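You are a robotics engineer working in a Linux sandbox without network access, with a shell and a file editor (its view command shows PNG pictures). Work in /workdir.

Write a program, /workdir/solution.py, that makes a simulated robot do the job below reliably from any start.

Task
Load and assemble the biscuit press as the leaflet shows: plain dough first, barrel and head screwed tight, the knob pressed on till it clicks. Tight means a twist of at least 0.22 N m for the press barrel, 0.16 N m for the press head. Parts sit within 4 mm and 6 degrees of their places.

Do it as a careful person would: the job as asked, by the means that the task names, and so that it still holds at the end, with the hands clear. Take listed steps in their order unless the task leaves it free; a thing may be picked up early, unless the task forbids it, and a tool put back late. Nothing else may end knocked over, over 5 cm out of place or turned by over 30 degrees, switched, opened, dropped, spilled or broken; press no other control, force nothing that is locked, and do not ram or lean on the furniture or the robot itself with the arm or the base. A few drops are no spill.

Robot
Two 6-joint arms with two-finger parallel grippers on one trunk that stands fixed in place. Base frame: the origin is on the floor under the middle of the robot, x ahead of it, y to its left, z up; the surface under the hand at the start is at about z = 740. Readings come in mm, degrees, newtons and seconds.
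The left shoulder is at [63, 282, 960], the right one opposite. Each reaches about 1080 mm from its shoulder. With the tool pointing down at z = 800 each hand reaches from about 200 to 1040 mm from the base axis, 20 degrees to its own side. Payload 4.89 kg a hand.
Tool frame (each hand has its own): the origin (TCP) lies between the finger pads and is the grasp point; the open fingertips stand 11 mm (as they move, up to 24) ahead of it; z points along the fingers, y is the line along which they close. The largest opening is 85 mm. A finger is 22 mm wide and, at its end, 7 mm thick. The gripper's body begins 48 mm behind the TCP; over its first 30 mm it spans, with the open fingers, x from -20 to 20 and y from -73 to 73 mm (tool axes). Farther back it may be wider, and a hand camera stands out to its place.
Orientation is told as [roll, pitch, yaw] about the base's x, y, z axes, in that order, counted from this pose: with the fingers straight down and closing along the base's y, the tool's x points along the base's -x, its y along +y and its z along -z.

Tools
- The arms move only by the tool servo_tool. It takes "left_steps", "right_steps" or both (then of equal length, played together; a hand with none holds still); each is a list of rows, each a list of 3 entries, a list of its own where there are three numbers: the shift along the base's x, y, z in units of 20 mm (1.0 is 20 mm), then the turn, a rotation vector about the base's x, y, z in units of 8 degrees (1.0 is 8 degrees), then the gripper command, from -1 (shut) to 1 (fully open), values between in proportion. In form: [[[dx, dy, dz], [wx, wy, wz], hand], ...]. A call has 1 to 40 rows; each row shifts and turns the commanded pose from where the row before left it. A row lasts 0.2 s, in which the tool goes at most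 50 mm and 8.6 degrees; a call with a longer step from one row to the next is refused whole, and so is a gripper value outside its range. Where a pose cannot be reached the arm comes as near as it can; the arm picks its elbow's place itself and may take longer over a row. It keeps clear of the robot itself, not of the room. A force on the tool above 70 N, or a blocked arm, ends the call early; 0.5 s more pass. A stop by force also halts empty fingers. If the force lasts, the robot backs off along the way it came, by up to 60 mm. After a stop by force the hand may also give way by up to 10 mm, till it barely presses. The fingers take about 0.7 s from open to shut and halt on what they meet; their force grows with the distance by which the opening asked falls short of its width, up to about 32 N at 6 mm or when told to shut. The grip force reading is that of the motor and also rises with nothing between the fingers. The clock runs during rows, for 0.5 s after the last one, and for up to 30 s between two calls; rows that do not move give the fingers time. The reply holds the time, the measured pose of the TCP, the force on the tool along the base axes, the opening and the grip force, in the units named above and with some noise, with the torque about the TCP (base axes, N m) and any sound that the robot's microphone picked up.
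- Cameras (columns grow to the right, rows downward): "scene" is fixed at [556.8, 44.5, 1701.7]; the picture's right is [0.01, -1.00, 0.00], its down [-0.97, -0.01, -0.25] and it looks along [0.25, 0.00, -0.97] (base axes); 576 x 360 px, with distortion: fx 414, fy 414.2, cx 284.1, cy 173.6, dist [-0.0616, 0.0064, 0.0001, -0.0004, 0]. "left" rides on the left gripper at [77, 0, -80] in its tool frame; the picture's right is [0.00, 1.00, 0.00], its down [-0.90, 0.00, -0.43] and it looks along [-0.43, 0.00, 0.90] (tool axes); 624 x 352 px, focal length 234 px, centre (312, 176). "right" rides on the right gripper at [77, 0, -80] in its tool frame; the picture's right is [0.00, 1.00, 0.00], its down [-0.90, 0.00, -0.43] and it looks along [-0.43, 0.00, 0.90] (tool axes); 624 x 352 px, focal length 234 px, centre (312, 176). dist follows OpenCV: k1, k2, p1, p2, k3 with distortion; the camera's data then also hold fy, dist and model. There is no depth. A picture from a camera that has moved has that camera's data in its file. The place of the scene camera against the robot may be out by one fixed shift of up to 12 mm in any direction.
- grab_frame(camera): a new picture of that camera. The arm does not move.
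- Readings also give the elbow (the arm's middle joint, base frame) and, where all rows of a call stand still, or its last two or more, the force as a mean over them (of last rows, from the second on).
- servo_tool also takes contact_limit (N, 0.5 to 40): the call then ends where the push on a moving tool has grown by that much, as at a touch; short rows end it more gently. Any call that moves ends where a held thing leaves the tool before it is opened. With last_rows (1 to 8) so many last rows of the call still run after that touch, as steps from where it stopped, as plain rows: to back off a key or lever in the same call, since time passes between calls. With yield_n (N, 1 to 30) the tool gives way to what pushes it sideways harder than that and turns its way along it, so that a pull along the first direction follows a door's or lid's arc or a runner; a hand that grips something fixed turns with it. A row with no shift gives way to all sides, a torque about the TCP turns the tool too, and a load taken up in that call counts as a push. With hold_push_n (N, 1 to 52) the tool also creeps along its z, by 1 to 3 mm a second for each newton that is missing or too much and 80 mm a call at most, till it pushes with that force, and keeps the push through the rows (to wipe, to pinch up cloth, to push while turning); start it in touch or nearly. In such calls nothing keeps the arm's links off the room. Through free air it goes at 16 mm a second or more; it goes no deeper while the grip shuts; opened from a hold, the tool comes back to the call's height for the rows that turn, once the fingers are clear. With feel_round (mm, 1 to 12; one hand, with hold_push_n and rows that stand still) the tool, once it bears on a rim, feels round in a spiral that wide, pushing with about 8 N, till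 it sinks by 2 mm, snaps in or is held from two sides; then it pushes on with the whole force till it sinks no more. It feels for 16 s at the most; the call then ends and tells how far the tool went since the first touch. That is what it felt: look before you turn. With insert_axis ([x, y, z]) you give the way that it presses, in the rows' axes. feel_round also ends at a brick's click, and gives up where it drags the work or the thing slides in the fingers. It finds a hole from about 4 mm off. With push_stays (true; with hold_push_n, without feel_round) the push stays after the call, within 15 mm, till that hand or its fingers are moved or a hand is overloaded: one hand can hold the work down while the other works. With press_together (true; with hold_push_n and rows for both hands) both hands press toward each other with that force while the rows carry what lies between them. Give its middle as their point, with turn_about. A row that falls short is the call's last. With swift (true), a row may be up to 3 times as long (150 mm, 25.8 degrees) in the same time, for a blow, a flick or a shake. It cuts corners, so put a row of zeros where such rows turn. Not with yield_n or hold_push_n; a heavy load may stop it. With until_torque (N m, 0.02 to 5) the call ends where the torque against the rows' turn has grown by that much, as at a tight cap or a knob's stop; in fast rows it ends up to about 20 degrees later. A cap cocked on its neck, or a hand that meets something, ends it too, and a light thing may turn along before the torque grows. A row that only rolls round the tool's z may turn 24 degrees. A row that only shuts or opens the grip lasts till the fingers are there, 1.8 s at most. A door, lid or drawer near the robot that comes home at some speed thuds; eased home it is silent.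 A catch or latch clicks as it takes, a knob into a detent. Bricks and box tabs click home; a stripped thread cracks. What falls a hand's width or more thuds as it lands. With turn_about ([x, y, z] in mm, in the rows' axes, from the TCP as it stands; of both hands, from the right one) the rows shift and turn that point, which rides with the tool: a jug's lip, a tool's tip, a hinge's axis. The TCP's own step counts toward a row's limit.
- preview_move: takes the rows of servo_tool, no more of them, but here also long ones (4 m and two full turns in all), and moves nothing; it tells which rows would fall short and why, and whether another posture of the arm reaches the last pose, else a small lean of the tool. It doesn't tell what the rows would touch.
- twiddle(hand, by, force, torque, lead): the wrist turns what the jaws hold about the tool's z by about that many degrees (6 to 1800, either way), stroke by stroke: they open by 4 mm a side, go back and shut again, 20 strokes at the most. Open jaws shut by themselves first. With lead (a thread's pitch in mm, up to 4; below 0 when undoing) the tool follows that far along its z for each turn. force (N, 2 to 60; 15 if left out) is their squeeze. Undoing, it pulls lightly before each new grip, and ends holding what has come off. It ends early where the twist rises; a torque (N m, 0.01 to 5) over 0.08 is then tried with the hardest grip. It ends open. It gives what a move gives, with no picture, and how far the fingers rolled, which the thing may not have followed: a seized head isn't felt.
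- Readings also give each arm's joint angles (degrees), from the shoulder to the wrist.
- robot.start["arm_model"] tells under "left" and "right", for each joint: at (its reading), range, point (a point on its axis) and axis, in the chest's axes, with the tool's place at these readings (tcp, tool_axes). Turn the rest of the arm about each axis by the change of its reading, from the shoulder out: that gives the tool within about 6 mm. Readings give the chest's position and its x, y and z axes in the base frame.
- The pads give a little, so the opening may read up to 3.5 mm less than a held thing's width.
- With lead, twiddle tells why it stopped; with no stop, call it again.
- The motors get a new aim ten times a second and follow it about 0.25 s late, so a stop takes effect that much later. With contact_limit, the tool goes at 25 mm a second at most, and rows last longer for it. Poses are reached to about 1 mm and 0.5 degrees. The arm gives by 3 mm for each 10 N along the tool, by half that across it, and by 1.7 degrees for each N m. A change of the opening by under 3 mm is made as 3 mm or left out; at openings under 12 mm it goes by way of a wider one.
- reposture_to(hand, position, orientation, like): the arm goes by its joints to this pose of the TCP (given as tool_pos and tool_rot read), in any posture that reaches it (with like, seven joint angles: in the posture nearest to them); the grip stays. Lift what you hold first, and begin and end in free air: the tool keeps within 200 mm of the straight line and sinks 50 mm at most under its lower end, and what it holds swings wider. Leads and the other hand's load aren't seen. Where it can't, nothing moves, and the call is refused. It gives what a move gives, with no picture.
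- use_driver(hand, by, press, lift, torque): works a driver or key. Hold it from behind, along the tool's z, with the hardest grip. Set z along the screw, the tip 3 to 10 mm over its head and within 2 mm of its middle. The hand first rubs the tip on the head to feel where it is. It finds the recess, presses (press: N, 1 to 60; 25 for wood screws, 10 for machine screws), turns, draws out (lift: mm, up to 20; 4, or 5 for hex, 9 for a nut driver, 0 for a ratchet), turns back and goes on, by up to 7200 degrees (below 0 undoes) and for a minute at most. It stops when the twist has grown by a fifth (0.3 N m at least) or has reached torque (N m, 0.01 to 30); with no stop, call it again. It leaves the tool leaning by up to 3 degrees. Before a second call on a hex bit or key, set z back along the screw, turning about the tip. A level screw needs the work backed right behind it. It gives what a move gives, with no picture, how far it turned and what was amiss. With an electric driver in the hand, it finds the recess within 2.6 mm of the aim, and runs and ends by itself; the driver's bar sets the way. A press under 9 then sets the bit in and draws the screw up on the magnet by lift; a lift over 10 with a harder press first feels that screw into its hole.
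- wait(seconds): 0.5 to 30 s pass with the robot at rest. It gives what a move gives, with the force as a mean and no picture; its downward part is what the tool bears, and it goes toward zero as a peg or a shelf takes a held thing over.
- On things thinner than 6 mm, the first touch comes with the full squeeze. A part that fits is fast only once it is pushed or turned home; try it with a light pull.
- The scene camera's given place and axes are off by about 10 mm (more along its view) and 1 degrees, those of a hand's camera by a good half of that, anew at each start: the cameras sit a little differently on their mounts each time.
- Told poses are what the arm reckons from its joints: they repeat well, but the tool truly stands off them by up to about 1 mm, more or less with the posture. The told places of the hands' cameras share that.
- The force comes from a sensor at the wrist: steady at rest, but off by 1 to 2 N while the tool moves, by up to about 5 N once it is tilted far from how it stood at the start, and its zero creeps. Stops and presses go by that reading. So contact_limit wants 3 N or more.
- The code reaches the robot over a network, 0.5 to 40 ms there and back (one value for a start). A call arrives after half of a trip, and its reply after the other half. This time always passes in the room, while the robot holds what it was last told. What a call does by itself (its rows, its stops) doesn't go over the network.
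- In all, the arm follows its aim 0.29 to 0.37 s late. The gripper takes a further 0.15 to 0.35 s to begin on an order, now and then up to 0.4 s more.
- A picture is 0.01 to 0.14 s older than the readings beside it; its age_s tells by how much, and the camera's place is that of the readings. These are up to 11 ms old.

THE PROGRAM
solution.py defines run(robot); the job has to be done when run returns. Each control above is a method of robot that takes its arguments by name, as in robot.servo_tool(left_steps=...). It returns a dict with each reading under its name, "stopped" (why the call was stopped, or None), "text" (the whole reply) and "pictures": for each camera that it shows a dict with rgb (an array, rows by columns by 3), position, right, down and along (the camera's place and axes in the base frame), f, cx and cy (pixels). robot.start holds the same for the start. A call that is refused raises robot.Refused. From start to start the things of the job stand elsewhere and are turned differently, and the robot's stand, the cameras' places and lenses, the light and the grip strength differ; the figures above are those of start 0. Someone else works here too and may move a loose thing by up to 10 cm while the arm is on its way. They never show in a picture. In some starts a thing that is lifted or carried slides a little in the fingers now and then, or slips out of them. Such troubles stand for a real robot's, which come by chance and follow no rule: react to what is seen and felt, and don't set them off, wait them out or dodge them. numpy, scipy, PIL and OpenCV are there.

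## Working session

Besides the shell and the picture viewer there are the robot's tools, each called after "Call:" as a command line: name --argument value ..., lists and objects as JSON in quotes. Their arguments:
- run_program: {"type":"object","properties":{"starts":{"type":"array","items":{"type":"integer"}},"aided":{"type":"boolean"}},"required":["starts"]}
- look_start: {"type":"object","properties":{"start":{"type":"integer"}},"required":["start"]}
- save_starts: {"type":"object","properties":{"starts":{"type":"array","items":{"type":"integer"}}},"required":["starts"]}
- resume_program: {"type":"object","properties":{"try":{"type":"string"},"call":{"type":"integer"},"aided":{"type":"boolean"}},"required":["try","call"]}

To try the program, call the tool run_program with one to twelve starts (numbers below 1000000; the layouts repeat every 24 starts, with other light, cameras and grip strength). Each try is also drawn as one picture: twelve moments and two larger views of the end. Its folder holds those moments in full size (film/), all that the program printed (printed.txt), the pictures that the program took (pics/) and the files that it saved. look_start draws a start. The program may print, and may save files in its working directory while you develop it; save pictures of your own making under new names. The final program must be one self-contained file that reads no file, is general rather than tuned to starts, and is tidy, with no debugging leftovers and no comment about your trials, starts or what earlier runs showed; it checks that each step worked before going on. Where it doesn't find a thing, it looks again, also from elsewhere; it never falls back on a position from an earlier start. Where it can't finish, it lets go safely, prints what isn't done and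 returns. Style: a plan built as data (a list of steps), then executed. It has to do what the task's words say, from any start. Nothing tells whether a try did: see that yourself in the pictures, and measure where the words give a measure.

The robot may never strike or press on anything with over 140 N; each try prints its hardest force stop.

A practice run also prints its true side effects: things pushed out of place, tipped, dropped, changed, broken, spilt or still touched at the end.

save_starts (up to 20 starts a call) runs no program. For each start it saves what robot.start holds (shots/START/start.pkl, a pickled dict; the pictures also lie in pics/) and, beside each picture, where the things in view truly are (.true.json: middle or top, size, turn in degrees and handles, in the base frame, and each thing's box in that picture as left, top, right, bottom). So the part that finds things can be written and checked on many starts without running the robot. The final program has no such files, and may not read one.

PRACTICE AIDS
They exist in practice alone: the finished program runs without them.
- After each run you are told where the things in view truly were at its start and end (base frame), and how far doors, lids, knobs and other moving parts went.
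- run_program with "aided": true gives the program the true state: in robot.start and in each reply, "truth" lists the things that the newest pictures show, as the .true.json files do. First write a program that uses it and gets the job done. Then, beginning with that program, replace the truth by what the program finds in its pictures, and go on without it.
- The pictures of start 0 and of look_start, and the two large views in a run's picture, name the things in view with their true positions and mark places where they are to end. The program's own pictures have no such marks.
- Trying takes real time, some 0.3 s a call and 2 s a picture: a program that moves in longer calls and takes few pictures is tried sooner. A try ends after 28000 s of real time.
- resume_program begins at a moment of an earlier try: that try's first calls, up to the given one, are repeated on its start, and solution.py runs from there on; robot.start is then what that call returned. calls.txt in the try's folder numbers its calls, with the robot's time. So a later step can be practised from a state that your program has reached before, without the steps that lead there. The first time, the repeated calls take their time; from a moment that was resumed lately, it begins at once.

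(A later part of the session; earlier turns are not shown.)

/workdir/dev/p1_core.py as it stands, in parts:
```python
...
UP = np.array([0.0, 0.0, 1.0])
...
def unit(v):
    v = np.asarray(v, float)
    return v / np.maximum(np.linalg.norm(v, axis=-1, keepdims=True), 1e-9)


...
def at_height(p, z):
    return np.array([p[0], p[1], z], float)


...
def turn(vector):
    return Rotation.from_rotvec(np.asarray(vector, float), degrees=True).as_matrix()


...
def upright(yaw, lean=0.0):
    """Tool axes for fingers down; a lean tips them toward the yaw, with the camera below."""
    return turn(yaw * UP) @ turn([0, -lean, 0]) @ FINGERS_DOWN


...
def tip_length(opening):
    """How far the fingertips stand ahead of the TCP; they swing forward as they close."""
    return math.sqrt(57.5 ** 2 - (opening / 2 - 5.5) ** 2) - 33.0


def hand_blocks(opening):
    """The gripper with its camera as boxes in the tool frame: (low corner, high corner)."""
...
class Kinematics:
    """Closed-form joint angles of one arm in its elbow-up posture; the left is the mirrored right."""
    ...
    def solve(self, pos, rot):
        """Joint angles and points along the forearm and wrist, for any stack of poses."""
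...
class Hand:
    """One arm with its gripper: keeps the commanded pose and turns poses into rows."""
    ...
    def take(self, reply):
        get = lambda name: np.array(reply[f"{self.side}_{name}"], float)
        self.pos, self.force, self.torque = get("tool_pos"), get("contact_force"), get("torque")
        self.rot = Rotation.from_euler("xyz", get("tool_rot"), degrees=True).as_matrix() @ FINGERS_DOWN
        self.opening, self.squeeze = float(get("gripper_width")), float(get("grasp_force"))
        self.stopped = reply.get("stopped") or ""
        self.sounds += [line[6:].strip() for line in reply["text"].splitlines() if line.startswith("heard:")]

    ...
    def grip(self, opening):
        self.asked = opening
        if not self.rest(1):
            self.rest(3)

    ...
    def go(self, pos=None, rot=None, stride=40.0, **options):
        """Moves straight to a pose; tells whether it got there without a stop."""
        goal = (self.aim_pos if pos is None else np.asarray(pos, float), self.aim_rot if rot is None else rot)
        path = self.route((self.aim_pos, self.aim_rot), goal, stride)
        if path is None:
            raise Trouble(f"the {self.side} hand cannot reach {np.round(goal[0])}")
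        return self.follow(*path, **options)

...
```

```bash
cd /workdir; cat dev/base.py; cat dev/mont.py; cat shots/0/pics/*scene.true.json | head -c 5000; ls shots/0/pics; cat shots/0/pics/000_left.json
```

```text
import numpy as np, cv2, math, pickle
from scipy.spatial.transform import Rotation as Rot
R0=np.diag([-1.,1.,-1.])
def rpy(r,p,y): return Rot.from_euler('xyz',[r,p,y],degrees=True).as_matrix()@R0
def rv(v): return Rot.from_rotvec(np.asarray(v,float),degrees=True).as_matrix()
def tip(w): return 11+math.sqrt(57.5**2-(37-(85-w)/2)**2)-44
def down(y): return rpy(0,0,y)
class Arm:
    def __init__(s,robot,side):
        s.r=robot; s.side=side
        s.upd(robot.start); s.cp=s.p.copy(); s.cR=s.R.copy()
        s.g=-1.0 if robot.start[side+'_grasp_force']>8 else float(np.clip(s.w/42.5-1,-1,1))
    def upd(s,rep):
        s.last=rep; s.p=np.array(rep[s.side+'_tool_pos'],float); s.R=rpy(*rep[s.side+'_tool_rot']); s.w=rep[s.side+'_gripper_width']
        return rep
    def log(s,rep,tag=''):
        print(s.side[0],tag,rep['time_s'],'p',rep[s.side+'_tool_pos'],'r',rep[s.side+'_tool_rot'],'F',rep[s.side+'_contact_force'],'T',rep[s.side+'_torque'],'w',rep[s.side+'_gripper_width'],'gf',rep[s.side+'_grasp_force'])
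        for l in rep['text'].split('\n'):
            if l and not any(l.startswith(k) for k in('time_s','left_','right_','chest','left joints','right joints')): print('   TXT',l[:400])
    def sync(s): s.cp=s.p.copy(); s.cR=s.R.copy()
    def servo(s,rows,tag='',**k):
        rep=s.r.servo_tool(**{s.side+'_steps':rows},**k); s.upd(rep)
        for d,w,g in rows: s.cp=s.cp+np.array(d)*20; s.cR=rv(np.array(w)*8)@s.cR
        if rep['stopped'] or 'hold_push_n' in k or 'yield_n' in k or np.linalg.norm(s.cp-s.p)>8: s.sync()
        if tag or rep['stopped'] or k: s.log(rep,tag)
        return rep
    def go(s,p=None,R=None,g=None,step=40,rstep=8,**k):
        p=s.cp if p is None else np.array(p,float); R=s.cR if R is None else R
        if g is not None: s.g=g
        d=p-s.cp; w=Rot.from_matrix(R@s.cR.T).as_rotvec(degrees=True)
        n=max(1,int(np.ceil(max(np.linalg.norm(d)/step,np.linalg.norm(w)/rstep))))
        rows=[[(d/n/20).tolist(),(w/n/8).tolist(),s.g]]*n
        for i in range(0,n,40):
            rep=s.servo(rows[i:i+40],**k)
            if rep['stopped']: break
        return rep
    def fine(s,p,R,tol=0.25,n=5):
        p=np.array(p,float); s.go(p,R); es=[]
        for i in range(n):
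            e=p-s.p; w=Rot.from_matrix(R@s.R.T).as_rotvec(degrees=True); es.append(np.round(e,1).tolist())
            if np.linalg.norm(e[:2])<tol and abs(e[2])<0.5: break
            s.r.servo_tool; s.servo([[(e*0.6/20).tolist(),(w*0.4/8).tolist(),s.g]]); s.cp=p.copy(); s.cR=R.copy()
        print('  fine',es,s.last[s.side+'_tool_rot'])
    def dz(s,d,**k): return s.go(s.cp+[0,0,d],**k)
    def grip(s,w,tag=''):
        s.g=float(np.clip(w/42.5-1,-1,1))
        return s.servo([[[0,0,0],[0,0,0],s.g]],tag=tag)
    def still(s,n=3,tag='still',**k): return s.servo([[[0,0,0],[0,0,0],s.g]]*n,tag=tag,**k)
    def twiddle(s,**k):
        rep=s.r.twiddle(hand=s.side,**k); s.upd(rep); s.sync(); s.log(rep,'twiddle'); s.g=float(np.clip(s.w/42.5-1,-1,1)); return rep
    def snap(s,name=None):
        rep=s.r.grab_frame(camera=s.side)
        pic=rep['pictures'][s.side]
        if name: pickle.dump((pic,{k:v for k,v in rep.items() if k!='pictures'}),open(name+'.pkl','wb'))
        return pic
    def over(s,xy,yaw,z=960):
        if s.cp[2]<z-1: s.go([s.cp[0],s.cp[1],z])
        s.go([xy[0],xy[1],z],down(yaw))
CAM=np.array([77.,0,-80]); ALONG=np.array([-0.4315,0,0.9021])
def truth(robot,cam='scene'):
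    t=robot.grab_frame(camera=cam)['truth']
    if isinstance(t,dict): t=t.get('things',t)
    return {o['name']:o for o in t}
def show(robot,names=None,cam='scene'):
    T=truth(robot,cam)
    for n,o in T.items():
        if names is None or any(k in n for k in names): print('   TRUE',{k:v for k,v in o.items() if k not in('box','size')})
    return T
def screw(A,F,push=12,tq=0.15,n=6):
    for k in range(n):
        A.still(4,tag='',hold_push_n=push)
        rep=A.servo([[[0,0,0],[0,0,-1.0],-1]]*30,hold_push_n=push,until_torque=tq,tag='turn')
        st=rep['stopped']; z=A.p[2]; A.still(3)
        if st: return
        A.grip(74); A.sync(); y=A.last[A.side+'_tool_rot'][2]; A.go([*F,z]); A.servo([[[0,0,0],[0,0,3],A.g]]*10); A.grip(0)
import sys,pickle,cv2,numpy as np,glob,re
d=sys.argv[1]; names=sys.argv[2].split(','); sc=float(sys.argv[3]) if len(sys.argv)>3 else 1; cols=int(sys.argv[4]) if len(sys.argv)>4 else 3
crop=[int(x) for x in sys.argv[5].split(',')] if len(sys.argv)>5 else None
ims=[]
for n in names:
    if n[0].isdigit(): im=cv2.imread(glob.glob(f'{d}/pics/{n}*.png')[0])
    else: im=pickle.load(open(f'{d}/{n}.pkl','rb'))[0]['rgb'][:,:,::-1]
    if crop: im=im[crop[1]:crop[3],crop[0]:crop[2]]
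    else: im=cv2.resize(im,(624,352))
    im=cv2.resize(im,None,fx=sc,fy=sc,interpolation=cv2.INTER_CUBIC); cv2.putText(im,n,(5,18),0,0.6,(0,255,255),1); ims.append(im)
while len(ims)%cols: ims.append(ims[0]*0)
cv2.imwrite('/workdir/v.png',np.vstack([np.hstack(ims[i:i+cols]) for i in range(0,len(ims),cols)]))
{"time_s": 0.0, "things": [{"name": "biscuit press foot", "centre": [757.0, 8.0, 765.0], "size": [92.0, 92.0, 27.0], "yaw": 174.0, "tilt": 0, "foot_top_z": [752.0, 779.0], "box": [274, 172, 313, 210]}, {"name": "star disc", "centre": [859.0, 270.0, 793.0], "size": [49.0, 49.0, 2.0], "yaw": -92.0, "tilt": 0, "foot_top_z": [792.0, 794.0], "box": [171, 133, 192, 153]}, {"name": "plain dough log", "centre": [930.0, 83.0, 769.0], "size": [41.0, 41.0, 35.0], "yaw": -39.0, "tilt": 0, "foot_top_z": [752.0, 787.0], "box": [254, 109, 271, 129]}, {"name": "cocoa dough log", "centre": [675.0, -147.0, 769.0], "size": [41.0, 41.0, 35.0], "yaw": -2.0, "tilt": 0, "foot_top_z": [752.0, 787.0], "box": [352, 216, 372, 236]}, {"name": "press piston", "centre": [922.0, -167.0, 765.0], "size": [42.0, 42.0, 26.0], "yaw": -106.0, "tilt": 0, "foot_top_z": [752.0, 778.0], "box": [357, 116, 375, 133]}, {"name": "press rod", "centre": [857.0, 200.0, 813.0], "size": [10.0, 10.0, 110.0], "yaw": -92.0, "tilt": 0, "foot_top_z": [758.0, 868.0], "box": [203, 131, 214, 148]}, {"name": "press barrel", "centre": [761.0, 142.0, 776.0], "size": [49.0, 49.0, 100.0], "yaw": 52.0, "tilt": 90, "foot_top_z": [752.0, 801.0], "box": [212, 163, 257, 210]}, {"name": "press head", "centre": [892.0, -44.0, 765.0], "size": [60.0, 60.0, 26.0], "yaw": -43.0, "tilt": 0, "foot_top_z": [752.0, 778.0], "box": [303, 123, 329, 148]}, {"name": "press knob", "centre": [846.0, -151.0, 764.0], "size": [36.0, 36.0, 25.0], "yaw":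 -56.0, "tilt": 0, "foot_top_z": [752.0, 777.0], "box": [353, 146, 369, 162]}, {"name": "beech holder", "centre": [858.0, 240.0, 772.0], "size": [130.0, 50.0, 40.0], "yaw": -92.0, "tilt": 0, "foot_top_z": [752.0, 792.0], "box": [166, 133, 225, 160]}, {"name": "green prep board", "centre": [813.0, 81.0, 746.0], "size": [600.0, 330.0, 12.0], "yaw": -92.0, "tilt": 0, "foot_top_z": [740.0, 752.0], "box": [129, 99, 389, 244]}]}000_left.json
000_left.png
000_left.true.json
000_right.json
000_right.png
000_right.true.json
000_scene.json
000_scene.png
000_scene.true.json
{"position": [603.5, 298.4, 1074.7], "right": [0.0015, 1.0, 0.0002], "down": [0.9021, -0.0014, 0.4315], "along": [0.4315, -0.0004, -0.9021], "f": 234.5, "cx": 312.0, "cy": 176.0, "age_s": 0.052}
```

View /workdir/start0/pics/000_scene.png

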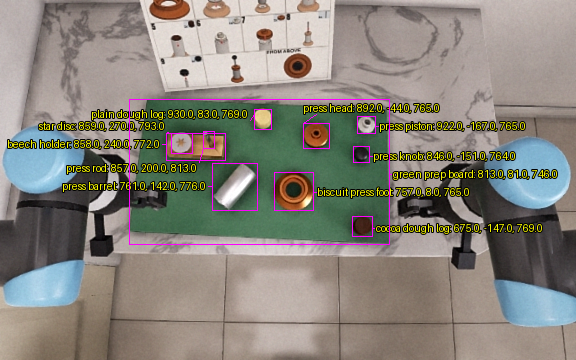

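View /workdir/shots/0/pics/000_left.png

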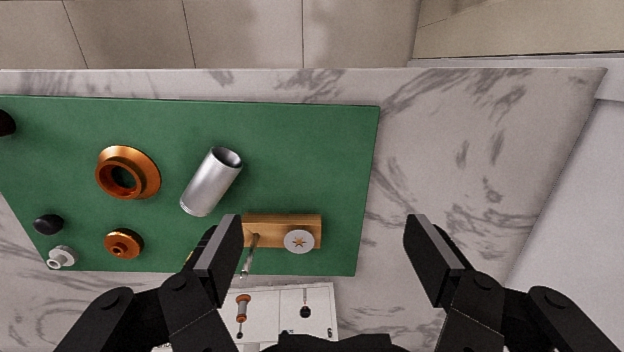

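View /workdir/shots/0/pics/000_right.png

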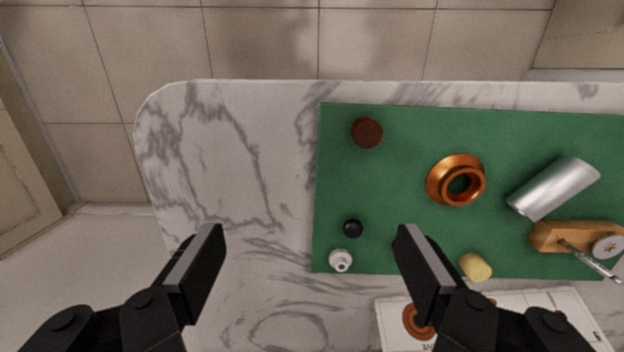

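```bash
cd /workdir; python3 - <<'E'
import json,pickle,numpy as np
for s in range(24):
    T={}
    for c in('scene','left','right'):
        for o in json.load(open(f'shots/{s}/pics/000_{c}.true.json'))['things']: T[o['name']]=o
    st=pickle.load(open(f'shots/{s}/start.pkl','rb'))
    out=[]
    for n,k in [('biscuit press foot','F'),('press barrel','B'),('plain dough log','pl'),('cocoa dough log','co'),('press piston','pi'),('press head','H'),('press knob','K'),('beech holder','ho'),('green prep board','bd')]:
        o=T.get(n)
        if o: out.append(f"{k}({o['centre'][0]:.0f},{o['centre'][1]:.0f}"+(f",t{o['tilt']:.0f}y{o['yaw']:.0f}" if o['tilt'] else '')+(f",y{o['yaw']:.0f}" if k in('ho','bd') else '')+')')
    print(s,' '.join(out),'L',st['left_tool_pos'],'R',st['right_tool_pos'])
E
ls runs/018_start2 runs/018_start2/pics | head -80
```

```text
0 F(757,8) B(761,142,t90y52) pl(930,83) co(675,-147) pi(922,-167) H(892,-44) K(846,-151) ho(858,240,y-92) bd(813,81,y-92) L [681.1, 297.1, 995.9] R [669.1, -223.9, 1013.9]
1 F(890,-54) B(816,53) pl(963,157) co(764,-30) pi(781,-251) H(930,-313) K(844,-277) ho(898,142,y-91) L [542.0, 141.5, 1037.4] R [571.9, -355.1, 1002.2]
2 F(779,-33) B(768,121) pl(669,-38) co(673,-204) pi(772,-137) H(907,3) K(811,-246) ho(853,207,y-93) bd(805,49,y-93) L [534.8, 168.4, 1029.2] R [495.4, -261.9, 1073.9]
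3 F(844,-47) B(805,63) pl(965,-69) co(726,6) pi(753,-92) H(974,7) K(910,-285) ho(887,152,y-91) L [520.2, 209.2, 999.7] R [557.3, -277.2, 1013.1]
4 F(858,40) B(751,58,t90y-27) pl(700,133) co(687,-245) pi(918,-127) H(702,-74) K(763,-269,t90y176) ho(837,210,y-90) bd(797,50,y-90) L [530.9, 180.1, 1031.9] R [640.2, -242.0, 1056.4]
5 F(804,-121) B(774,17,t90y-2) pl(741,183) co(927,-281) pi(926,-175) H(695,-212) K(857,-264) L [523.9, 200.6, 1101.1] R [576.5, -341.3, 1085.1]
6 F(873,53) B(777,-5,t90y17) pl(849,334) co(686,-16) pi(722,-105) H(673,152) K(868,-241) ho(845,205,y-90) bd(805,45,y-90) L [690.7, 310.6, 1028.5] R [535.7, -165.1, 1030.6]
7 F(868,98) B(770,227) pl(751,384) co(690,-31) pi(676,102) H(677,191) K(850,-87) ho(849,318,y-89) bd(811,158,y-89) L [647.9, 472.1, 1017.8] R [597.5, -107.6, 1073.3]
8 F(857,36) B(820,131,t90y97) pl(772,338) co(816,-140) pi(738,-198) H(763,30) K(913,-174) ho(907,234,y-93) bd(859,76,y-93) L [633.3, 265.3, 1032.6] R [548.4, -265.9, 1076.3]
9 F(870,-45) B(756,107) pl(679,136) co(695,41) pi(709,-95) H(935,150) K(826,-318,t180y-152) ho(835,198,y-89) bd(797,38,y-89) L [532.4, 175.6, 1047.7] R [706.2, -387.7, 1001.3]
10 F(861,6) B(766,105) pl(690,-93) co(710,30) pi(758,-149) H(936,-195) K(864,-202) ho(846,194,y-90) bd(805,34,y-90) L [595.4, 196.4, 1048.5] R [569.0, -314.4, 1069.7]
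11 F(805,55) B(845,145,t90y82) pl(723,278) co(709,-67) pi(926,9) H(692,38) K(869,-110) ho(845,255,y-90) bd(805,95,y-90) L [666.1, 369.1, 1024.5] R [546.9, -122.7, 1059.5]
12 F(853,38) B(817,150) pl(970,71) co(772,-76) pi(729,-156) H(727,61) K(908,-244) L [567.4, 241.8, 1071.7] R [530.4, -181.3, 1097.7]
13 F(865,72) B(797,193) pl(701,310) co(768,-148) pi(705,85) H(930,-154) K(845,-80) ho(879,281,y-91) bd(835,122,y-91) L [574.1, 282.9, 1019.9] R [530.8, -181.2, 1102.8]
14 F(843,39) B(762,149) pl(686,238) co(670,-147) pi(896,-193) H(670,78) K(865,-121) L [504.4, 244.9, 1092.8] R [567.3, -238.3, 1073.4]
15 F(860,-77) B(819,16,t90y28) pl(811,242) co(941,-35) pi(770,-207) H(746,-110) K(871,-269) L [536.3, 162.1, 1080.8] R [656.3, -379.8, 1065.2]
16 F(833,12) B(752,117) pl(681,-32) co(885,-299,t93y-160) pi(757,-266,t27y-120) H(915,110) K(858,-199) ho(832,207,y-90) bd(791,47,y-90) L [535.8, 164.7, 1088.5] R [561.4, -250.3, 1080.7]
17 F(871,-3) B(770,16,t90y84) pl(868,267) co(741,-276) pi(765,-97) H(887,-202) K(856,-279) ho(866,146,y-94) L [611.9, 310.4, 1091.0] R [566.4, -229.1, 1065.0]
18 F(867,66) B(781,159) pl(689,199) co(683,54) pi(895,-154) H(726,-37) K(835,-174) ho(865,245,y-93) bd(818,88,y-93) L [567.1, 268.9, 1003.7] R [657.7, -268.4, 1027.8]
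19 F(904,-91) B(815,65) pl(782,191) co(968,75) pi(751,-317,t27y-109) H(722,-90) K(918,-232) ho(895,155,y-90) bd(855,-5,y-90) L [545.2, 131.8, 1035.1] R [631.1, -408.2, 1070.8]
20 F(817,-41) B(851,67,t90y78) pl(810,251) co(737,-300,t27y-55) pi(977,-111) H(729,69) K(862,-311,t90y-5) ho(888,177,y-89) bd(850,17,y-89) L [639.6, 270.1, 1047.9] R [678.2, -296.4, 1051.6]
21 F(878,-30) B(778,-55,t90y-4) pl(758,264) co(683,23) pi(799,-198) H(928,-212) K(851,-298) ho(846,156,y-90) L [593.2, 182.2, 1103.8] R [561.5, -306.2, 1104.2]
22 F(814,87) B(775,197) pl(957,292) co(940,110) pi(736,-67) H(693,16) K(823,-192) ho(855,287,y-90) L [627.7, 372.2, 1104.3] R [545.7, -128.2, 1045.5]
23 F(806,62) B(844,184,t90y92) pl(726,274) co(684,167) pi(688,-48) H(947,-117) K(815,-79) ho(854,299,y-88) bd(819,138,y-88) L [574.1, 339.7, 1024.2] R [579.9, -215.9, 1009.8]
runs/018_start2:
calls.txt
film
film.png
k2.pkl
pics
printed.txt
s2.pkl
s3.pkl
solution.py

runs/018_start2/pics:
400_right.json
400_right.png
401_left.json
401_left.png
402_left.json
402_left.png
405_left.json
405_left.png
411_left.json
411_left.png
417_left.json
417_left.png
423_left.json
423_left.png
430_left.json
430_left.png
431_left.json
431_left.png
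432_left.json
432_left.png
```

```bash
cd /workdir; cat > dev/x_profiles.py <<'E'

import pickle,time
def truth(robot,cam='scene'):
    t=robot.grab_frame(camera=cam)['truth']
    if isinstance(t,dict): t=t.get('things',t)
    return {o['name']:o for o in t}
def snap(robot,cam,name,hands):
    rep=robot.grab_frame(camera=cam)
    for h in hands: h.take(rep)
    pickle.dump((rep['pictures'][cam],{k:v for k,v in rep.items() if k!='pictures'}),open(name+'.pkl','wb'))
def run(robot):
    L,R=Hand(robot,'left'),Hand(robot,'right')
    L.go([560,330,1050],upright(0)); R.go([560,-300,1050],upright(0))
    T=truth(robot)
    def view(H,name,z):
        s=1 if H is L else -1
        for i,(dz,tilt) in enumerate([(-77,90),(-125,90),(-10,80)]):
            rot=turn([0,0,-25*s*-1])@turn([-s*tilt,0,0])@upright(90*s)
            H.go(np.array([700,0,z+dz])-45*unit(at_height(rot[:,2],0)),rot)
            snap(robot,H.side,f'{name}{i}',(L,R))
    for G,V,name,key,zt,w in [(R,L,'press piston','piston',772,0),(R,L,'press head','head',772,0),(R,L,'press knob','knob',764,0),(L,R,'biscuit press foot','foot',771,0),(L,R,'press rod','rod',850,0)]:
        t0=time.time()
        c=np.array(T[name]['centre']); s=1 if G is L else -1
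        op=min(85,T[name]['size'][0]+20); G.asked=op
        wid={'piston':22,'head':22,'knob':36,'foot':64,'rod':10}[key]
        z=zt+tip_length(wid)
        try:
            G.go(at_height(c,930),upright(0)); snap(robot,G.side,key+'_hover',(L,R))
            G.go(at_height(c,z)); G.grip(0); print(key,G.opening,G.squeeze)
            G.go(at_height(c,930),stride=20); G.go([700,0,1000],stride=25)
            snap(robot,G.side,key+'_held',(L,R))
            V.go([620,-s*250,1000],turn([0,0,-25*s])@turn([s*80,0,0])@upright(-90*s))
            view(V,key,1000-(z-c[2]))
            if key=='piston':
                V.go([600,-s*200,1020]); snap(robot,V.side,'hand0',(L,R)); G.go(rot=upright(70)); snap(robot,V.side,'hand1',(L,R)); snap(robot,'scene','hand2',(L,R)); G.go(rot=upright(0))
            V.go([600,-s*280,1020])
            G.go(at_height(c,930),stride=25); G.go(at_height(c,z+1),stride=15); G.grip(op); G.go(at_height(c,930))
            if key in('knob','rod'): G.go([560,s*330,1050]); V.go([560,-s*330,1050],upright(0))
        except Trouble as e: print(key,e)
        print(key,time.time()-t0,L.sounds,R.sounds)
E
cat dev/p1_core.py dev/x_profiles.py > solution.py
python3 - <<'E'
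import pickle,numpy as np
exec(open('/workdir/dev/p1_core.py').read())
st=pickle.load(open('/workdir/shots/22/start.pkl','rb'))
for side,s in(('left',1),('right',-1)):
    k=Kinematics(st,side)
    for a in(25,-25,45):
        rot=turn([0,0,a*s])@turn([-s*90,0,0])@upright(90*s)
        print(side,a,rot[:,2].round(2),rot[:,0].round(2),k.solve(np.array([700,0,900.])-45*rot[:,2],rot)[0].round())
E
```

```text
left 25 [ 0.42 -0.91 -0.  ] [-0. -0.  1.] [  3.  62.  96. 247.  28. 180.]
left -25 [-0.42 -0.91 -0.  ] [-0. -0.  1.] [ 2. 68. 40. 18. 23.  0.]
left 45 [ 0.71 -0.71 -0.  ] [ 0. -0.  1.] [ 10.  59. 105. 255.  55. 180.]
right 25 [ 0.42  0.91 -0.  ] [-0.  0.  1.] [  3.  62.  95. 247.  28. 180.]
right -25 [-0.42  0.91 -0.  ] [-0.  0.  1.] [ 2. 68. 40. 18. 23.  0.]
right 45 [ 0.71  0.71 -0.  ] [0. 0. 1.] [ 10.  59. 105. 255.  55. 180.]
```

```bash
cd /workdir; sed -i 's/turn(\[0,0,-25\*s\*-1\])/turn([0,0,-25*s])/; s/V.go(\[620,-s\*250,1000\],turn(\[0,0,-25\*s\])/V.go([620,-s*250,1000],turn([0,0,25*s])/' dev/x_profiles.py; cat dev/p1_core.py dev/x_profiles.py > solution.py
```

```text
(no output)
```

Call:
run_program --starts '[22]' --aided true

```text
start 22: the program crashed; ended at 5 s after 5 calls; force stops 0; side effects: none; picture: runs/019_start22/film.png
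truly, at the start (base frame, mm): biscuit press foot middle [814.0, 87.0, 765.0], turned -90.0 degrees; star disc middle [855.0, 317.0, 793.0], turned -90.0 degrees; plain dough log middle [957.0, 292.0, 769.0], turned -93.0 degrees; cocoa dough log middle [940.0, 110.0, 769.0], turned 139.0 degrees; press piston middle [736.0, -67.0, 765.0], turned -150.0 degrees; press rod middle [855.0, 247.0, 813.0], turned -90.0 degrees; press barrel middle [775.0, 197.0, 802.0], turned -90.0 degrees; press head middle [693.0, 16.0, 765.0], turned -116.0 degrees; press knob middle [823.0, -192.0, 752.0], turned 69.0 degrees; beech holder middle [855.0, 287.0, 772.0], turned -90.0 degrees; door lever middle [489.0, 772.0, 1021.0], turned to -0.0 degrees (shut 0.0, open 40.0)
truly, at the end (base frame, mm): biscuit press foot middle [814.0, 87.0, 765.0], turned -90.0 degrees; star disc middle [855.0, 317.0, 793.0], turned -90.0 degrees; plain dough log middle [957.0, 292.0, 769.0], turned -93.0 degrees; cocoa dough log middle [940.0, 110.0, 769.0], turned 139.0 degrees; press piston middle [736.0, -67.0, 765.0], turned -150.0 degrees; press rod middle [855.0, 247.0, 813.0], turned -90.0 degrees; press barrel middle [775.0, 197.0, 802.0], turned -90.0 degrees; press head middle [693.0, 16.0, 765.0], turned -116.0 degrees; press knob middle [823.0, -192.0, 752.0], turned 69.0 degrees; green prep board middle [814.0, 127.0, 746.0], turned -90.0 degrees; biscuit press leaflet middle [1111.0, 31.0, 873.0], turned -90.0 degrees; beech holder middle [855.0, 287.0, 772.0], turned -90.0 degrees; door lever middle [489.0, 772.0, 1021.0], turned to -0.0 degrees (shut 0.0, open 40.0)
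truly, parts that move: door lever turns from 0 (shut) to 40 (open) degrees: -0 at the start, -0 to -0 on the way, -0 at the end
Traceback (most recent call last):
  File "solution.py", line 278, in run
    G.go(at_height(c,930),upright(0)); snap(robot,G.side,key+'_hover',(L,R))
                                       ~~~~^^^^^^^^^^^^^^^^^^^^^^^^^^^^^^^^^
  File "solution.py", line 259, in snap
    for h in hands: h.take(rep)
                    ~~~~~~^^^^^
  File "solution.py", line 176, in take
    self.pos, self.force, self.torque = get("tool_pos"), get("contact_force"), get("torque")
                                        ~~~^^^^^^^^^^^^
  File "solution.py", line 175, in <lambda>
    get = lambda name: np.array(reply[f"{self.side}_{name}"], float)
                                ~~~~~^^^^^^^^^^^^^^^^^^^^^^^
KeyError: 'left_tool_pos'
```

```bash
cd /workdir; python3 - <<'E'
s=open('dev/x_profiles.py').read()
s=s.replace("    for h in hands: h.take(rep)\n","    rep['hands']={h.side:(h.pos,h.rot,h.opening) for h in hands}\n")
open('dev/x_profiles.py','w').write(s)
E
cat dev/p1_core.py dev/x_profiles.py > solution.py
```

```text
(no output)
```

Call:
run_program --starts '[22]' --aided true

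```text
start 22: the program ran to its end; ended at 156 s after 108 calls; force stops 0; side effects: press barrel on the floor; picture: runs/020_start22/film.png
truly, at the start (base frame, mm): biscuit press foot middle [814.0, 87.0, 765.0], turned -90.0 degrees; star disc middle [855.0, 317.0, 793.0], turned -90.0 degrees; plain dough log middle [957.0, 292.0, 769.0], turned -93.0 degrees; cocoa dough log middle [940.0, 110.0, 769.0], turned 139.0 degrees; press piston middle [736.0, -67.0, 765.0], turned -150.0 degrees; press rod middle [855.0, 247.0, 813.0], turned -90.0 degrees; press barrel middle [775.0, 197.0, 802.0], turned -90.0 degrees; press head middle [693.0, 16.0, 765.0], turned -116.0 degrees; press knob middle [823.0, -192.0, 752.0], turned 69.0 degrees; beech holder middle [855.0, 287.0, 772.0], turned -90.0 degrees; door lever middle [489.0, 772.0, 1021.0], turned to -0.0 degrees (shut 0.0, open 40.0)
truly, at the end (base frame, mm): biscuit press foot middle [813.0, 88.0, 765.0], turned -99.0 degrees; star disc middle [855.0, 317.0, 793.0], turned -90.0 degrees; plain dough log middle [957.0, 292.0, 769.0], turned -93.0 degrees; cocoa dough log middle [940.0, 111.0, 769.0], turned 139.0 degrees; press piston middle [737.0, -67.0, 765.0], turned -148.0 degrees; press rod middle [855.0, 246.0, 813.0], turned -90.0 degrees; press barrel middle [275.0, 114.0, 25.0], turned 66.0 degrees; press head middle [692.0, 16.0, 765.0], turned -115.0 degrees; press knob middle [823.0, -190.0, 752.0], turned 68.0 degrees; beech holder middle [855.0, 287.0, 772.0], turned -90.0 degrees; door lever middle [489.0, 772.0, 1021.0], turned to -0.0 degrees (shut 0.0, open 40.0)
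truly, parts that move: door lever turns from 0 (shut) to 40 (open) degrees: -0 at the start, -0 to -0 on the way, -0 at the end
piston 21.6 36.5
piston 23.222058296203613 [] []
head 21.6 36.4
head 14.248740911483765 [] []
knob 0.0 27.1
knob 17.476735591888428 ['thud, thud'] []
foot 64.0 36.4
foot 23.375325918197632 ['thud, thud'] []
rod 10.0 36.6
rod 14.866894006729126 ['thud, thud'] []
```

View /workdir/runs/020_start22/film.png

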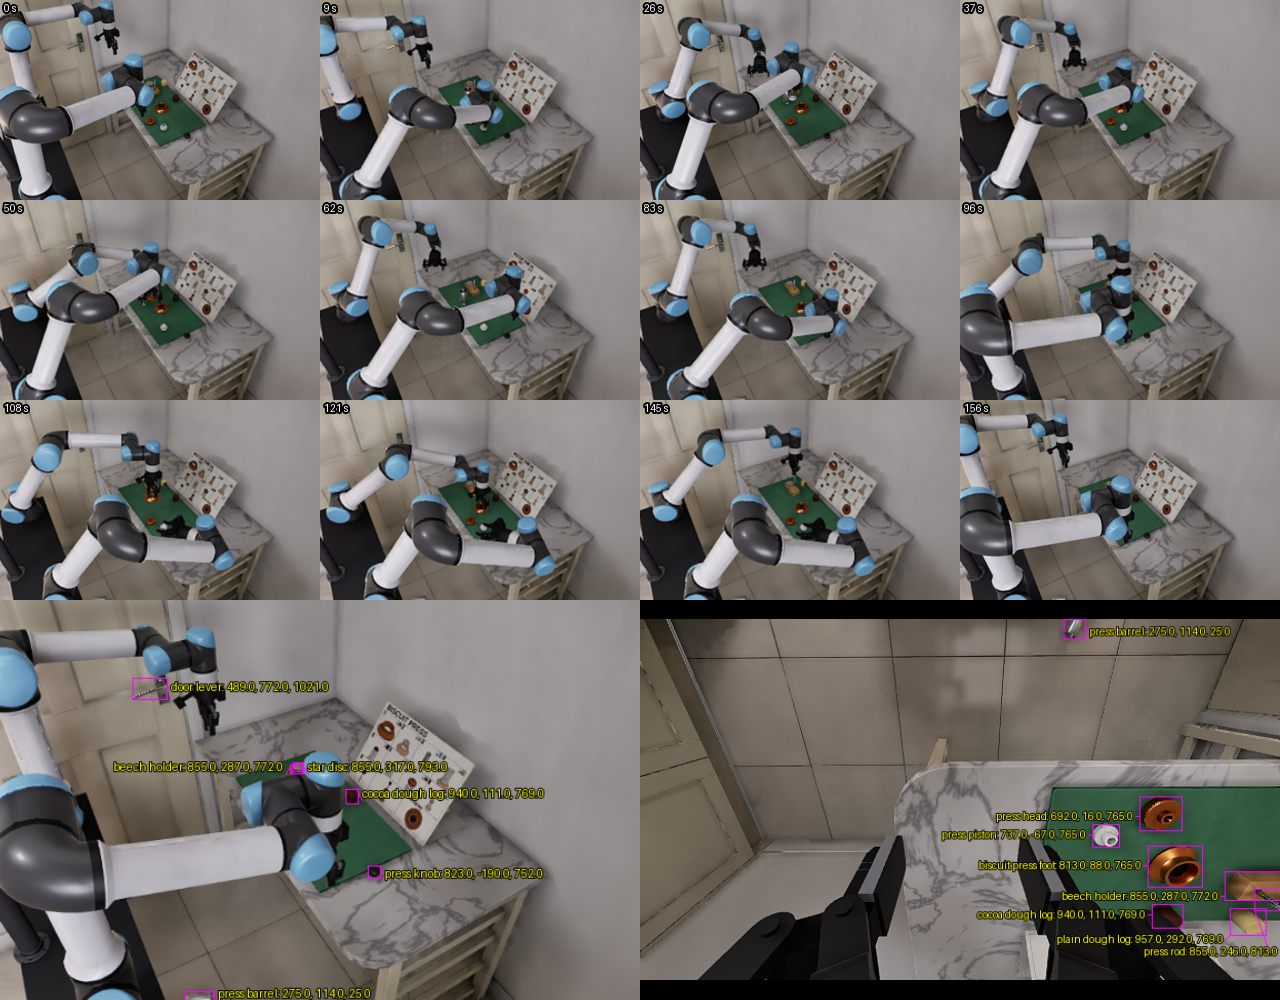

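```bash
cd /workdir; python3 dev/mont.py runs/020_start22 piston0,piston1,piston2,head0,head1,head2,foot0,foot1,foot2,rod0,rod1,rod2,hand0,hand1,hand2 1 3
```

```text
(no output)
```

View /workdir/v.png

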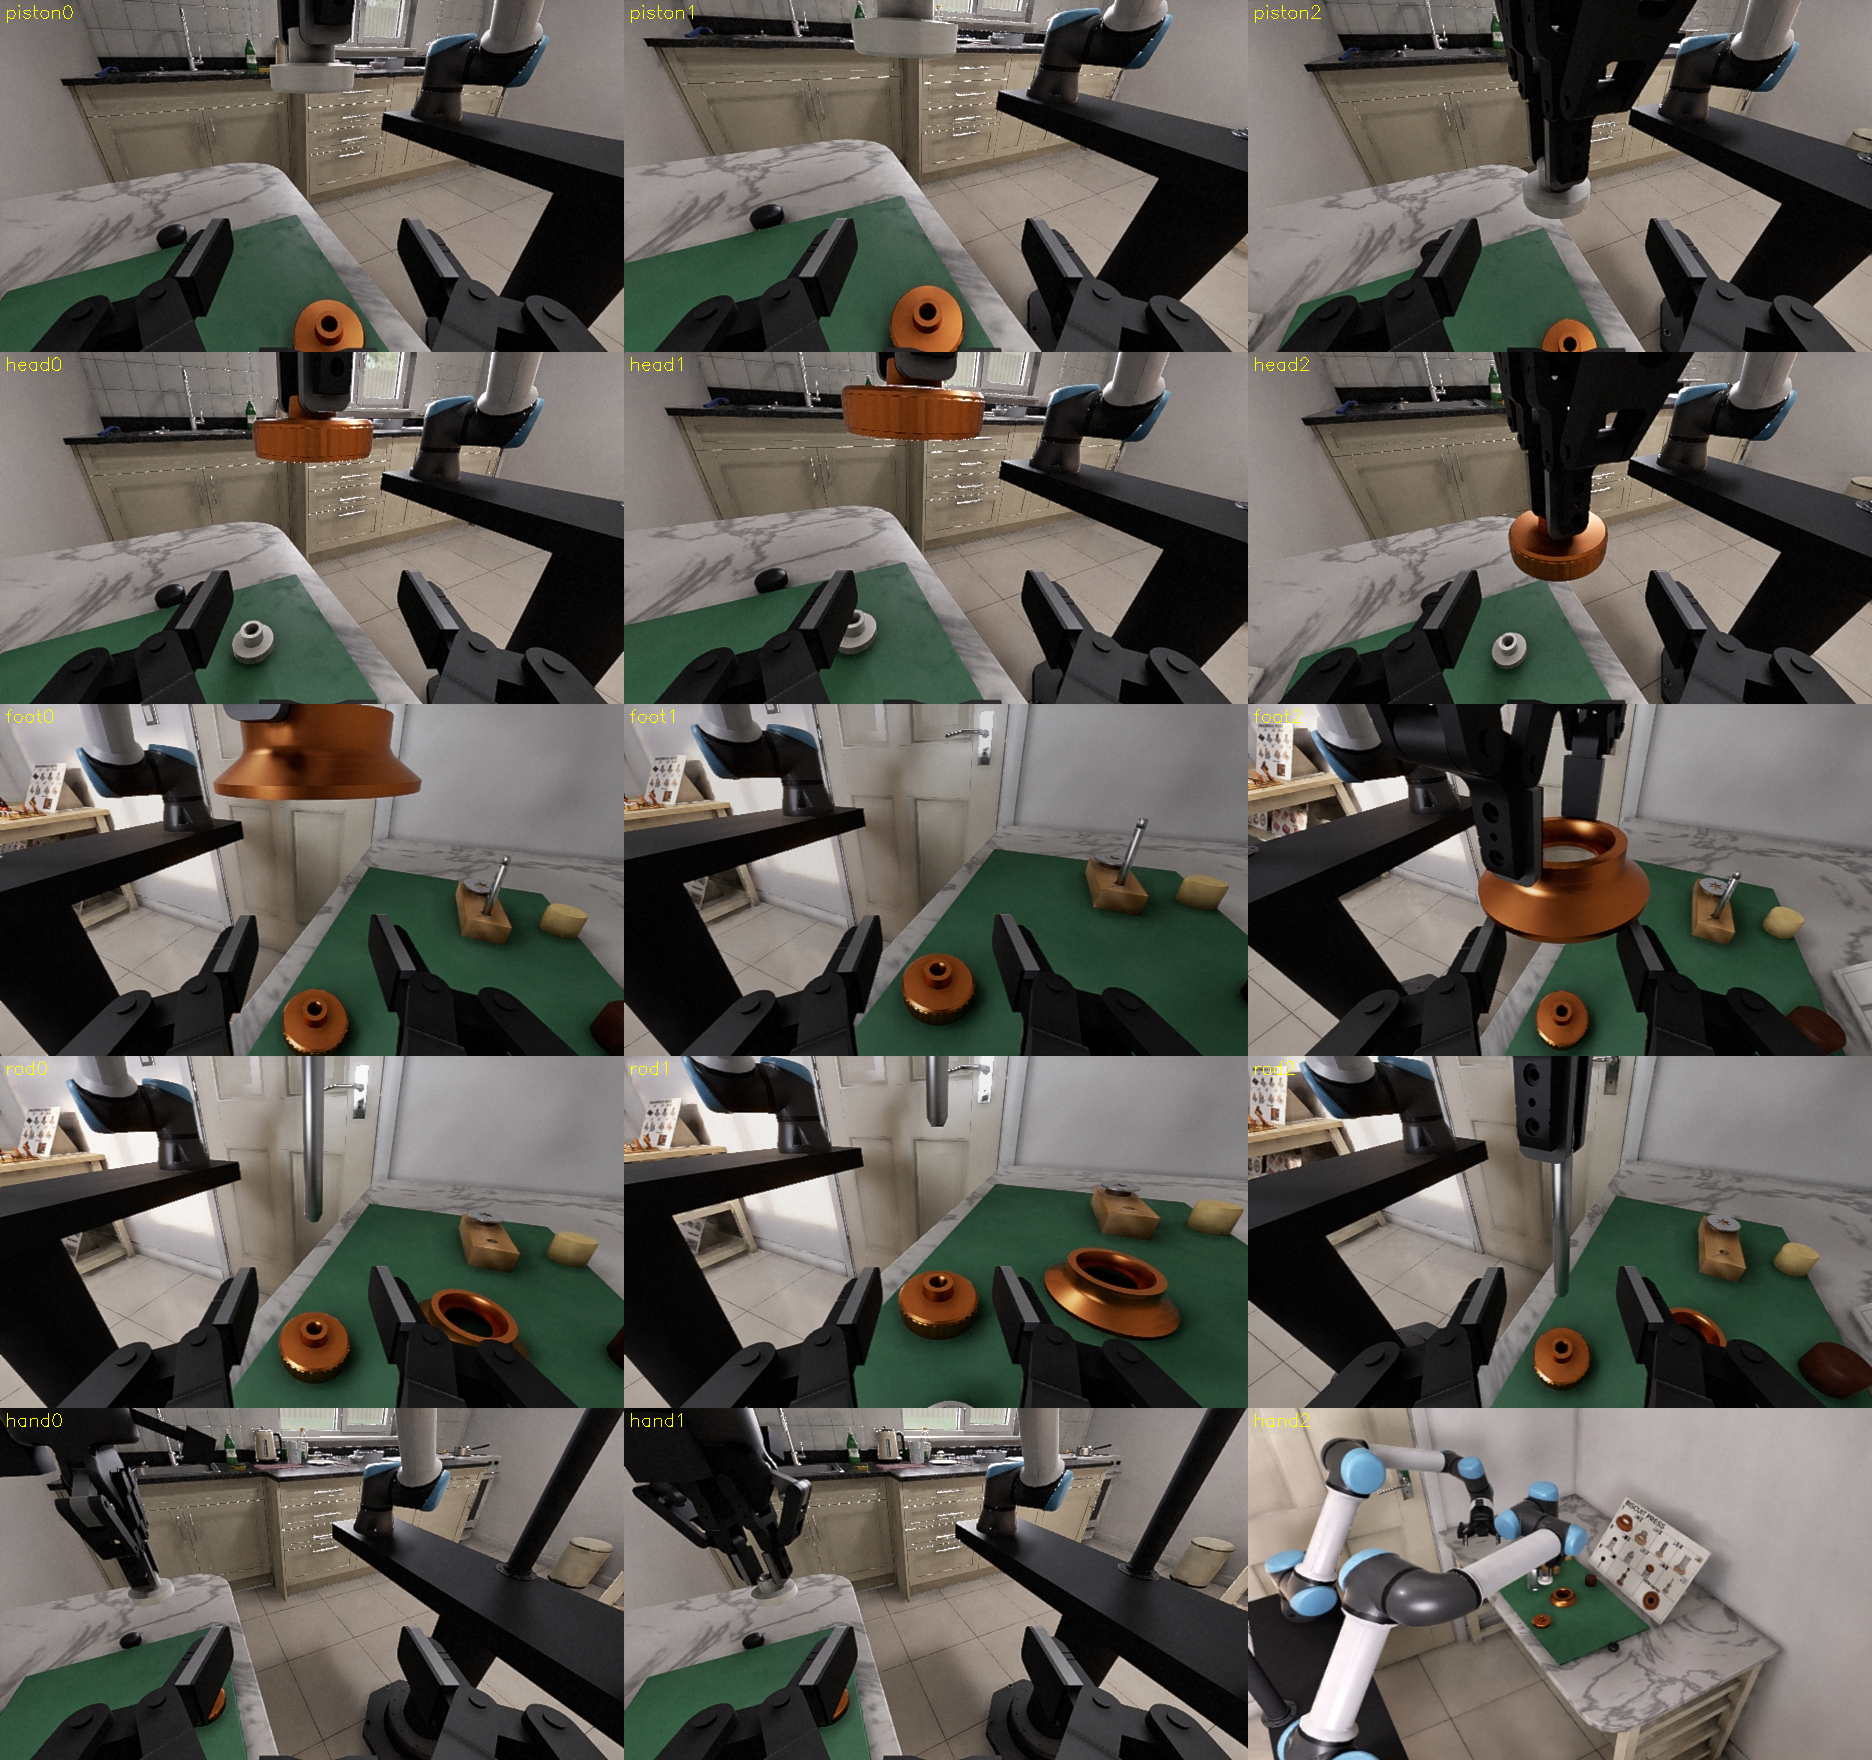

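```bash
cd /workdir; cat > dev/t_rect.py <<'E'
import pickle,sys
exec(open('/workdir/dev/p1_core.py').read())
def proj(pic,P):
    d=np.asarray(P)-pic['position']; z=d@np.array(pic['along'])
    return np.stack([pic['cx']+pic['f']*(d@np.array(pic['right']))/z, pic['cy']+pic['f']*(d@np.array(pic['down']))/z],-1)
def rect(pic,c,half=50,lo=-30,hi=40,s=8):
    v=unit(at_height(c-np.array(pic['position']),0)); u=np.cross(v,UP)
    X,Z=np.meshgrid(np.arange(-half*s,half*s)/s,np.arange(hi*s,lo*s,-1)/s)
    uv=proj(pic,c+X[...,None]*u+Z[...,None]*UP).astype(np.float32)
    im=cv2.remap(np.ascontiguousarray(pic['rgb'][:,:,::-1]),uv[...,0],uv[...,1],cv2.INTER_CUBIC)
    im=(255*(im/255.)**0.7).astype(np.uint8)
    for x in range(-half,half,5): cv2.line(im,((x+half)*s,0),((x+half)*s,im.shape[0] if x%10==0 else 12),(255,255,0),1); cv2.putText(im,str(x),((x+half)*s+1,24),0,0.35,(0,0,255))
    for z in range(lo,hi,5): cv2.line(im,(0,(hi-z)*s),(im.shape[1] if z%10==0 else 12,(hi-z)*s),(255,255,0),1); cv2.putText(im,str(z),(14,(hi-z)*s-1),0,0.35,(0,0,255))
    return im
if __name__=='__main__':
    ims=[]
    for n,side,zb in[('piston0','right',752-772-tip_length(22)),('head0','right',752-772-tip_length(22)),('foot0','left',752-771-tip_length(64)),('rod1','left',758-850-tip_length(10))]:
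        pic,rep=pickle.load(open(f'runs/020_start22/{n}.pkl','rb'))
        p=rep['hands'][side][0]; print(n,p,pic['position'],p[2]+zb)
        ims.append(rect(pic,p+[0,0,zb],lo=-15,hi=40))
    cv2.imwrite('v.png',np.vstack([np.hstack(ims[:2]),np.hstack(ims[2:])]))
E
python3 dev/t_rect.py
```

```text
piston0 [ 7.0010e+02 -2.0000e-01  1.0002e+03] [750.5 113.2 968.7] 955.9636479149833
head0 [7.005e+02 1.000e-01 9.996e+02] [750.1 114.1 971.2] 955.3636479149833
foot0 [ 696.5    1.4 1004.4] [ 752.5 -113.1  975.4] 967.3705967113077
rod1 [6.9680e+02 4.0000e-01 1.0046e+03] [ 752.8 -115.   889.3] 888.1021739541399
```

View /workdir/v.png

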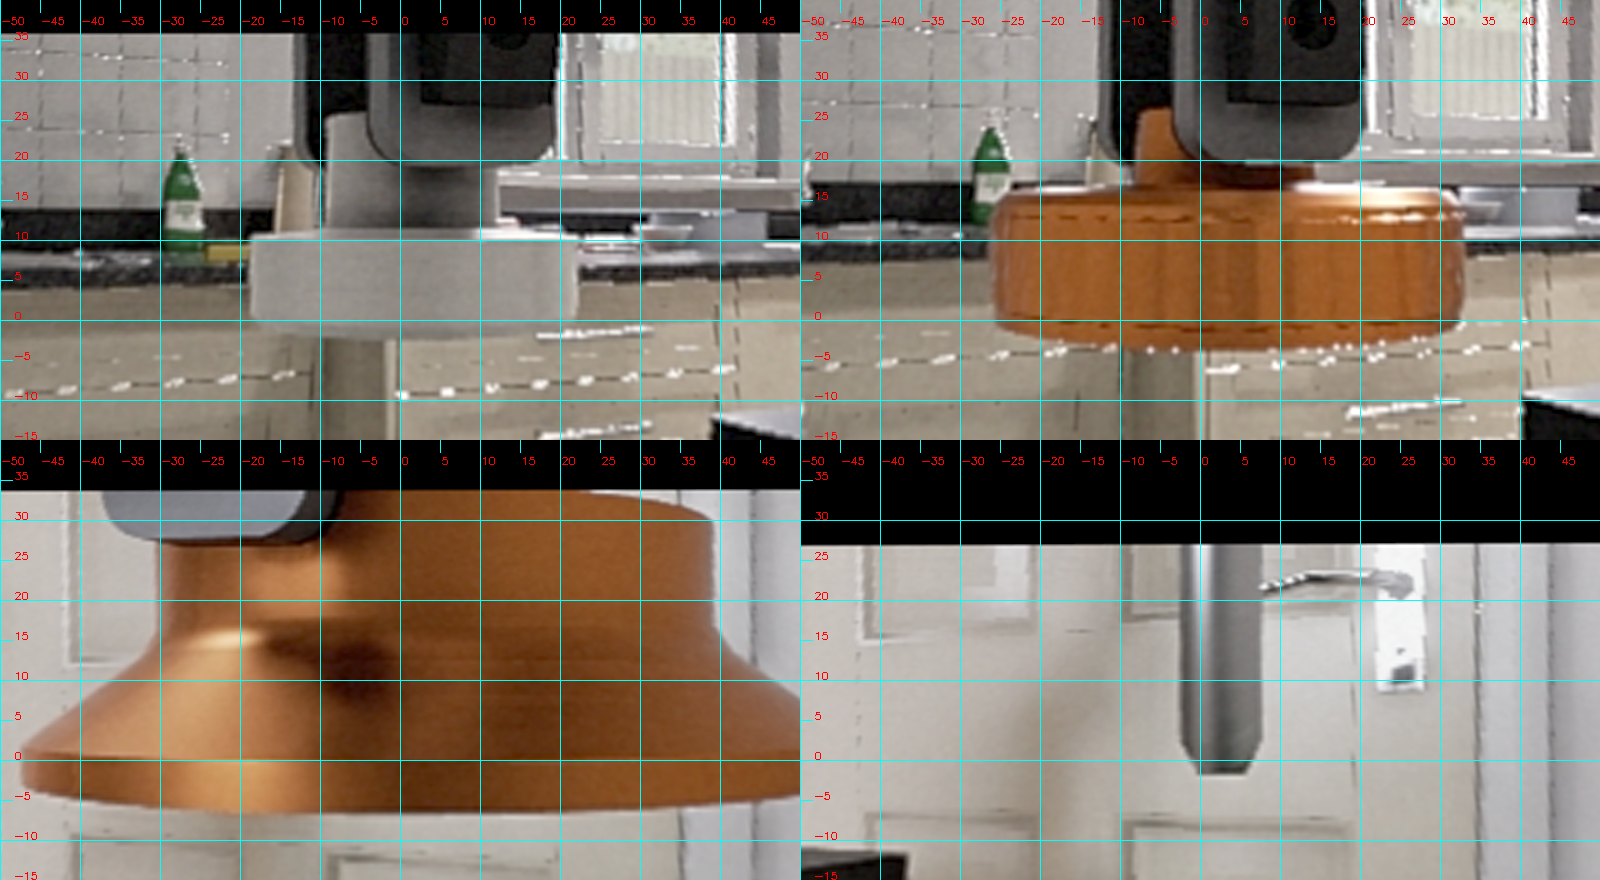

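```bash
cd /workdir; sed -n 62,100p runs/020_start22/calls.txt | cut -c1-220; python3 - <<'E'
import pickle
exec(open('/workdir/dev/t_rect.py').read().split("if __name__")[0])
st=pickle.load(open('/workdir/shots/22/start.pkl','rb'))
k=Kinematics(st,'left'); print(k.solve(np.array([700,0,1000.]),upright(0))[0],k.low,k.high)
ims=[]
for n,side in[('hand0','right'),('hand1','right'),('piston2','right'),('foot2','left'),('piston_hover','right'),('piston_held','right')]:
    pic,rep=pickle.load(open(f'runs/020_start22/{n}.pkl','rb'))
    p,R,w=rep['hands'][side]
    im=cv2.resize((255*(pic['rgb'][:,:,::-1]/255.)**0.5).astype(np.uint8),None,fx=1.5,fy=1.5,interpolation=cv2.INTER_CUBIC)
    for lo,hi in hand_blocks(w):
        C=np.array([[a,b,c] for a in(lo[0],hi[0]) for b in(lo[1],hi[1]) for c in(lo[2],hi[2])])@R.T+p
        if ((C-pic['position'])@np.array(pic['along'])<10).any(): continue
        uv=(proj(pic,C)+0.5)*1.5
        cv2.polylines(im,[cv2.convexHull(uv.astype(np.int32))],True,(0,255,255),1)
    ims.append(im)
cv2.imwrite('v.png',np.vstack([np.hstack(ims[i:i+2]) for i in(0,2,4)]))
E
```

```text
62 77.6 s servo_tool
63 80.3 s servo_tool
64 83.0 s servo_tool
65 84.5 s servo_tool
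66 86.0 s servo_tool
67 88.5 s servo_tool
68 92.8 s servo_tool
69 95.5 s servo_tool
70 95.5 s grab_frame
71 97.0 s servo_tool
72 99.2 s servo_tool
73 101.5 s servo_tool
74 103.6 s servo_tool
75 103.6 s grab_frame
76 107.9 s servo_tool
77 110.1 s servo_tool
78 110.1 s grab_frame
79 111.2 s servo_tool
80 111.3 s grab_frame
81 112.9 s servo_tool
82 112.9 s grab_frame
83 115.0 s servo_tool
84 117.1 s servo_tool
85 119.8 s servo_tool
86 121.2 s servo_tool
87 122.7 s servo_tool
88 124.4 s servo_tool
89 124.5 s grab_frame
90 125.5 s servo_tool
91 127.0 s servo_tool
92 128.3 s servo_tool
93 131.4 s servo_tool
94 131.4 s grab_frame
95 132.5 s servo_tool
96 135.6 s servo_tool
97 135.6 s grab_frame
98 136.9 s servo_tool
99 136.9 s grab_frame
100 139.1 s servo_tool
[23.16953506 38.56076108 58.78654597 97.34730705 90.         23.16953506] [ -30.  -91.   16.  -62.   12. -171.] [166. 108. 160. 269. 166. 171.]
```

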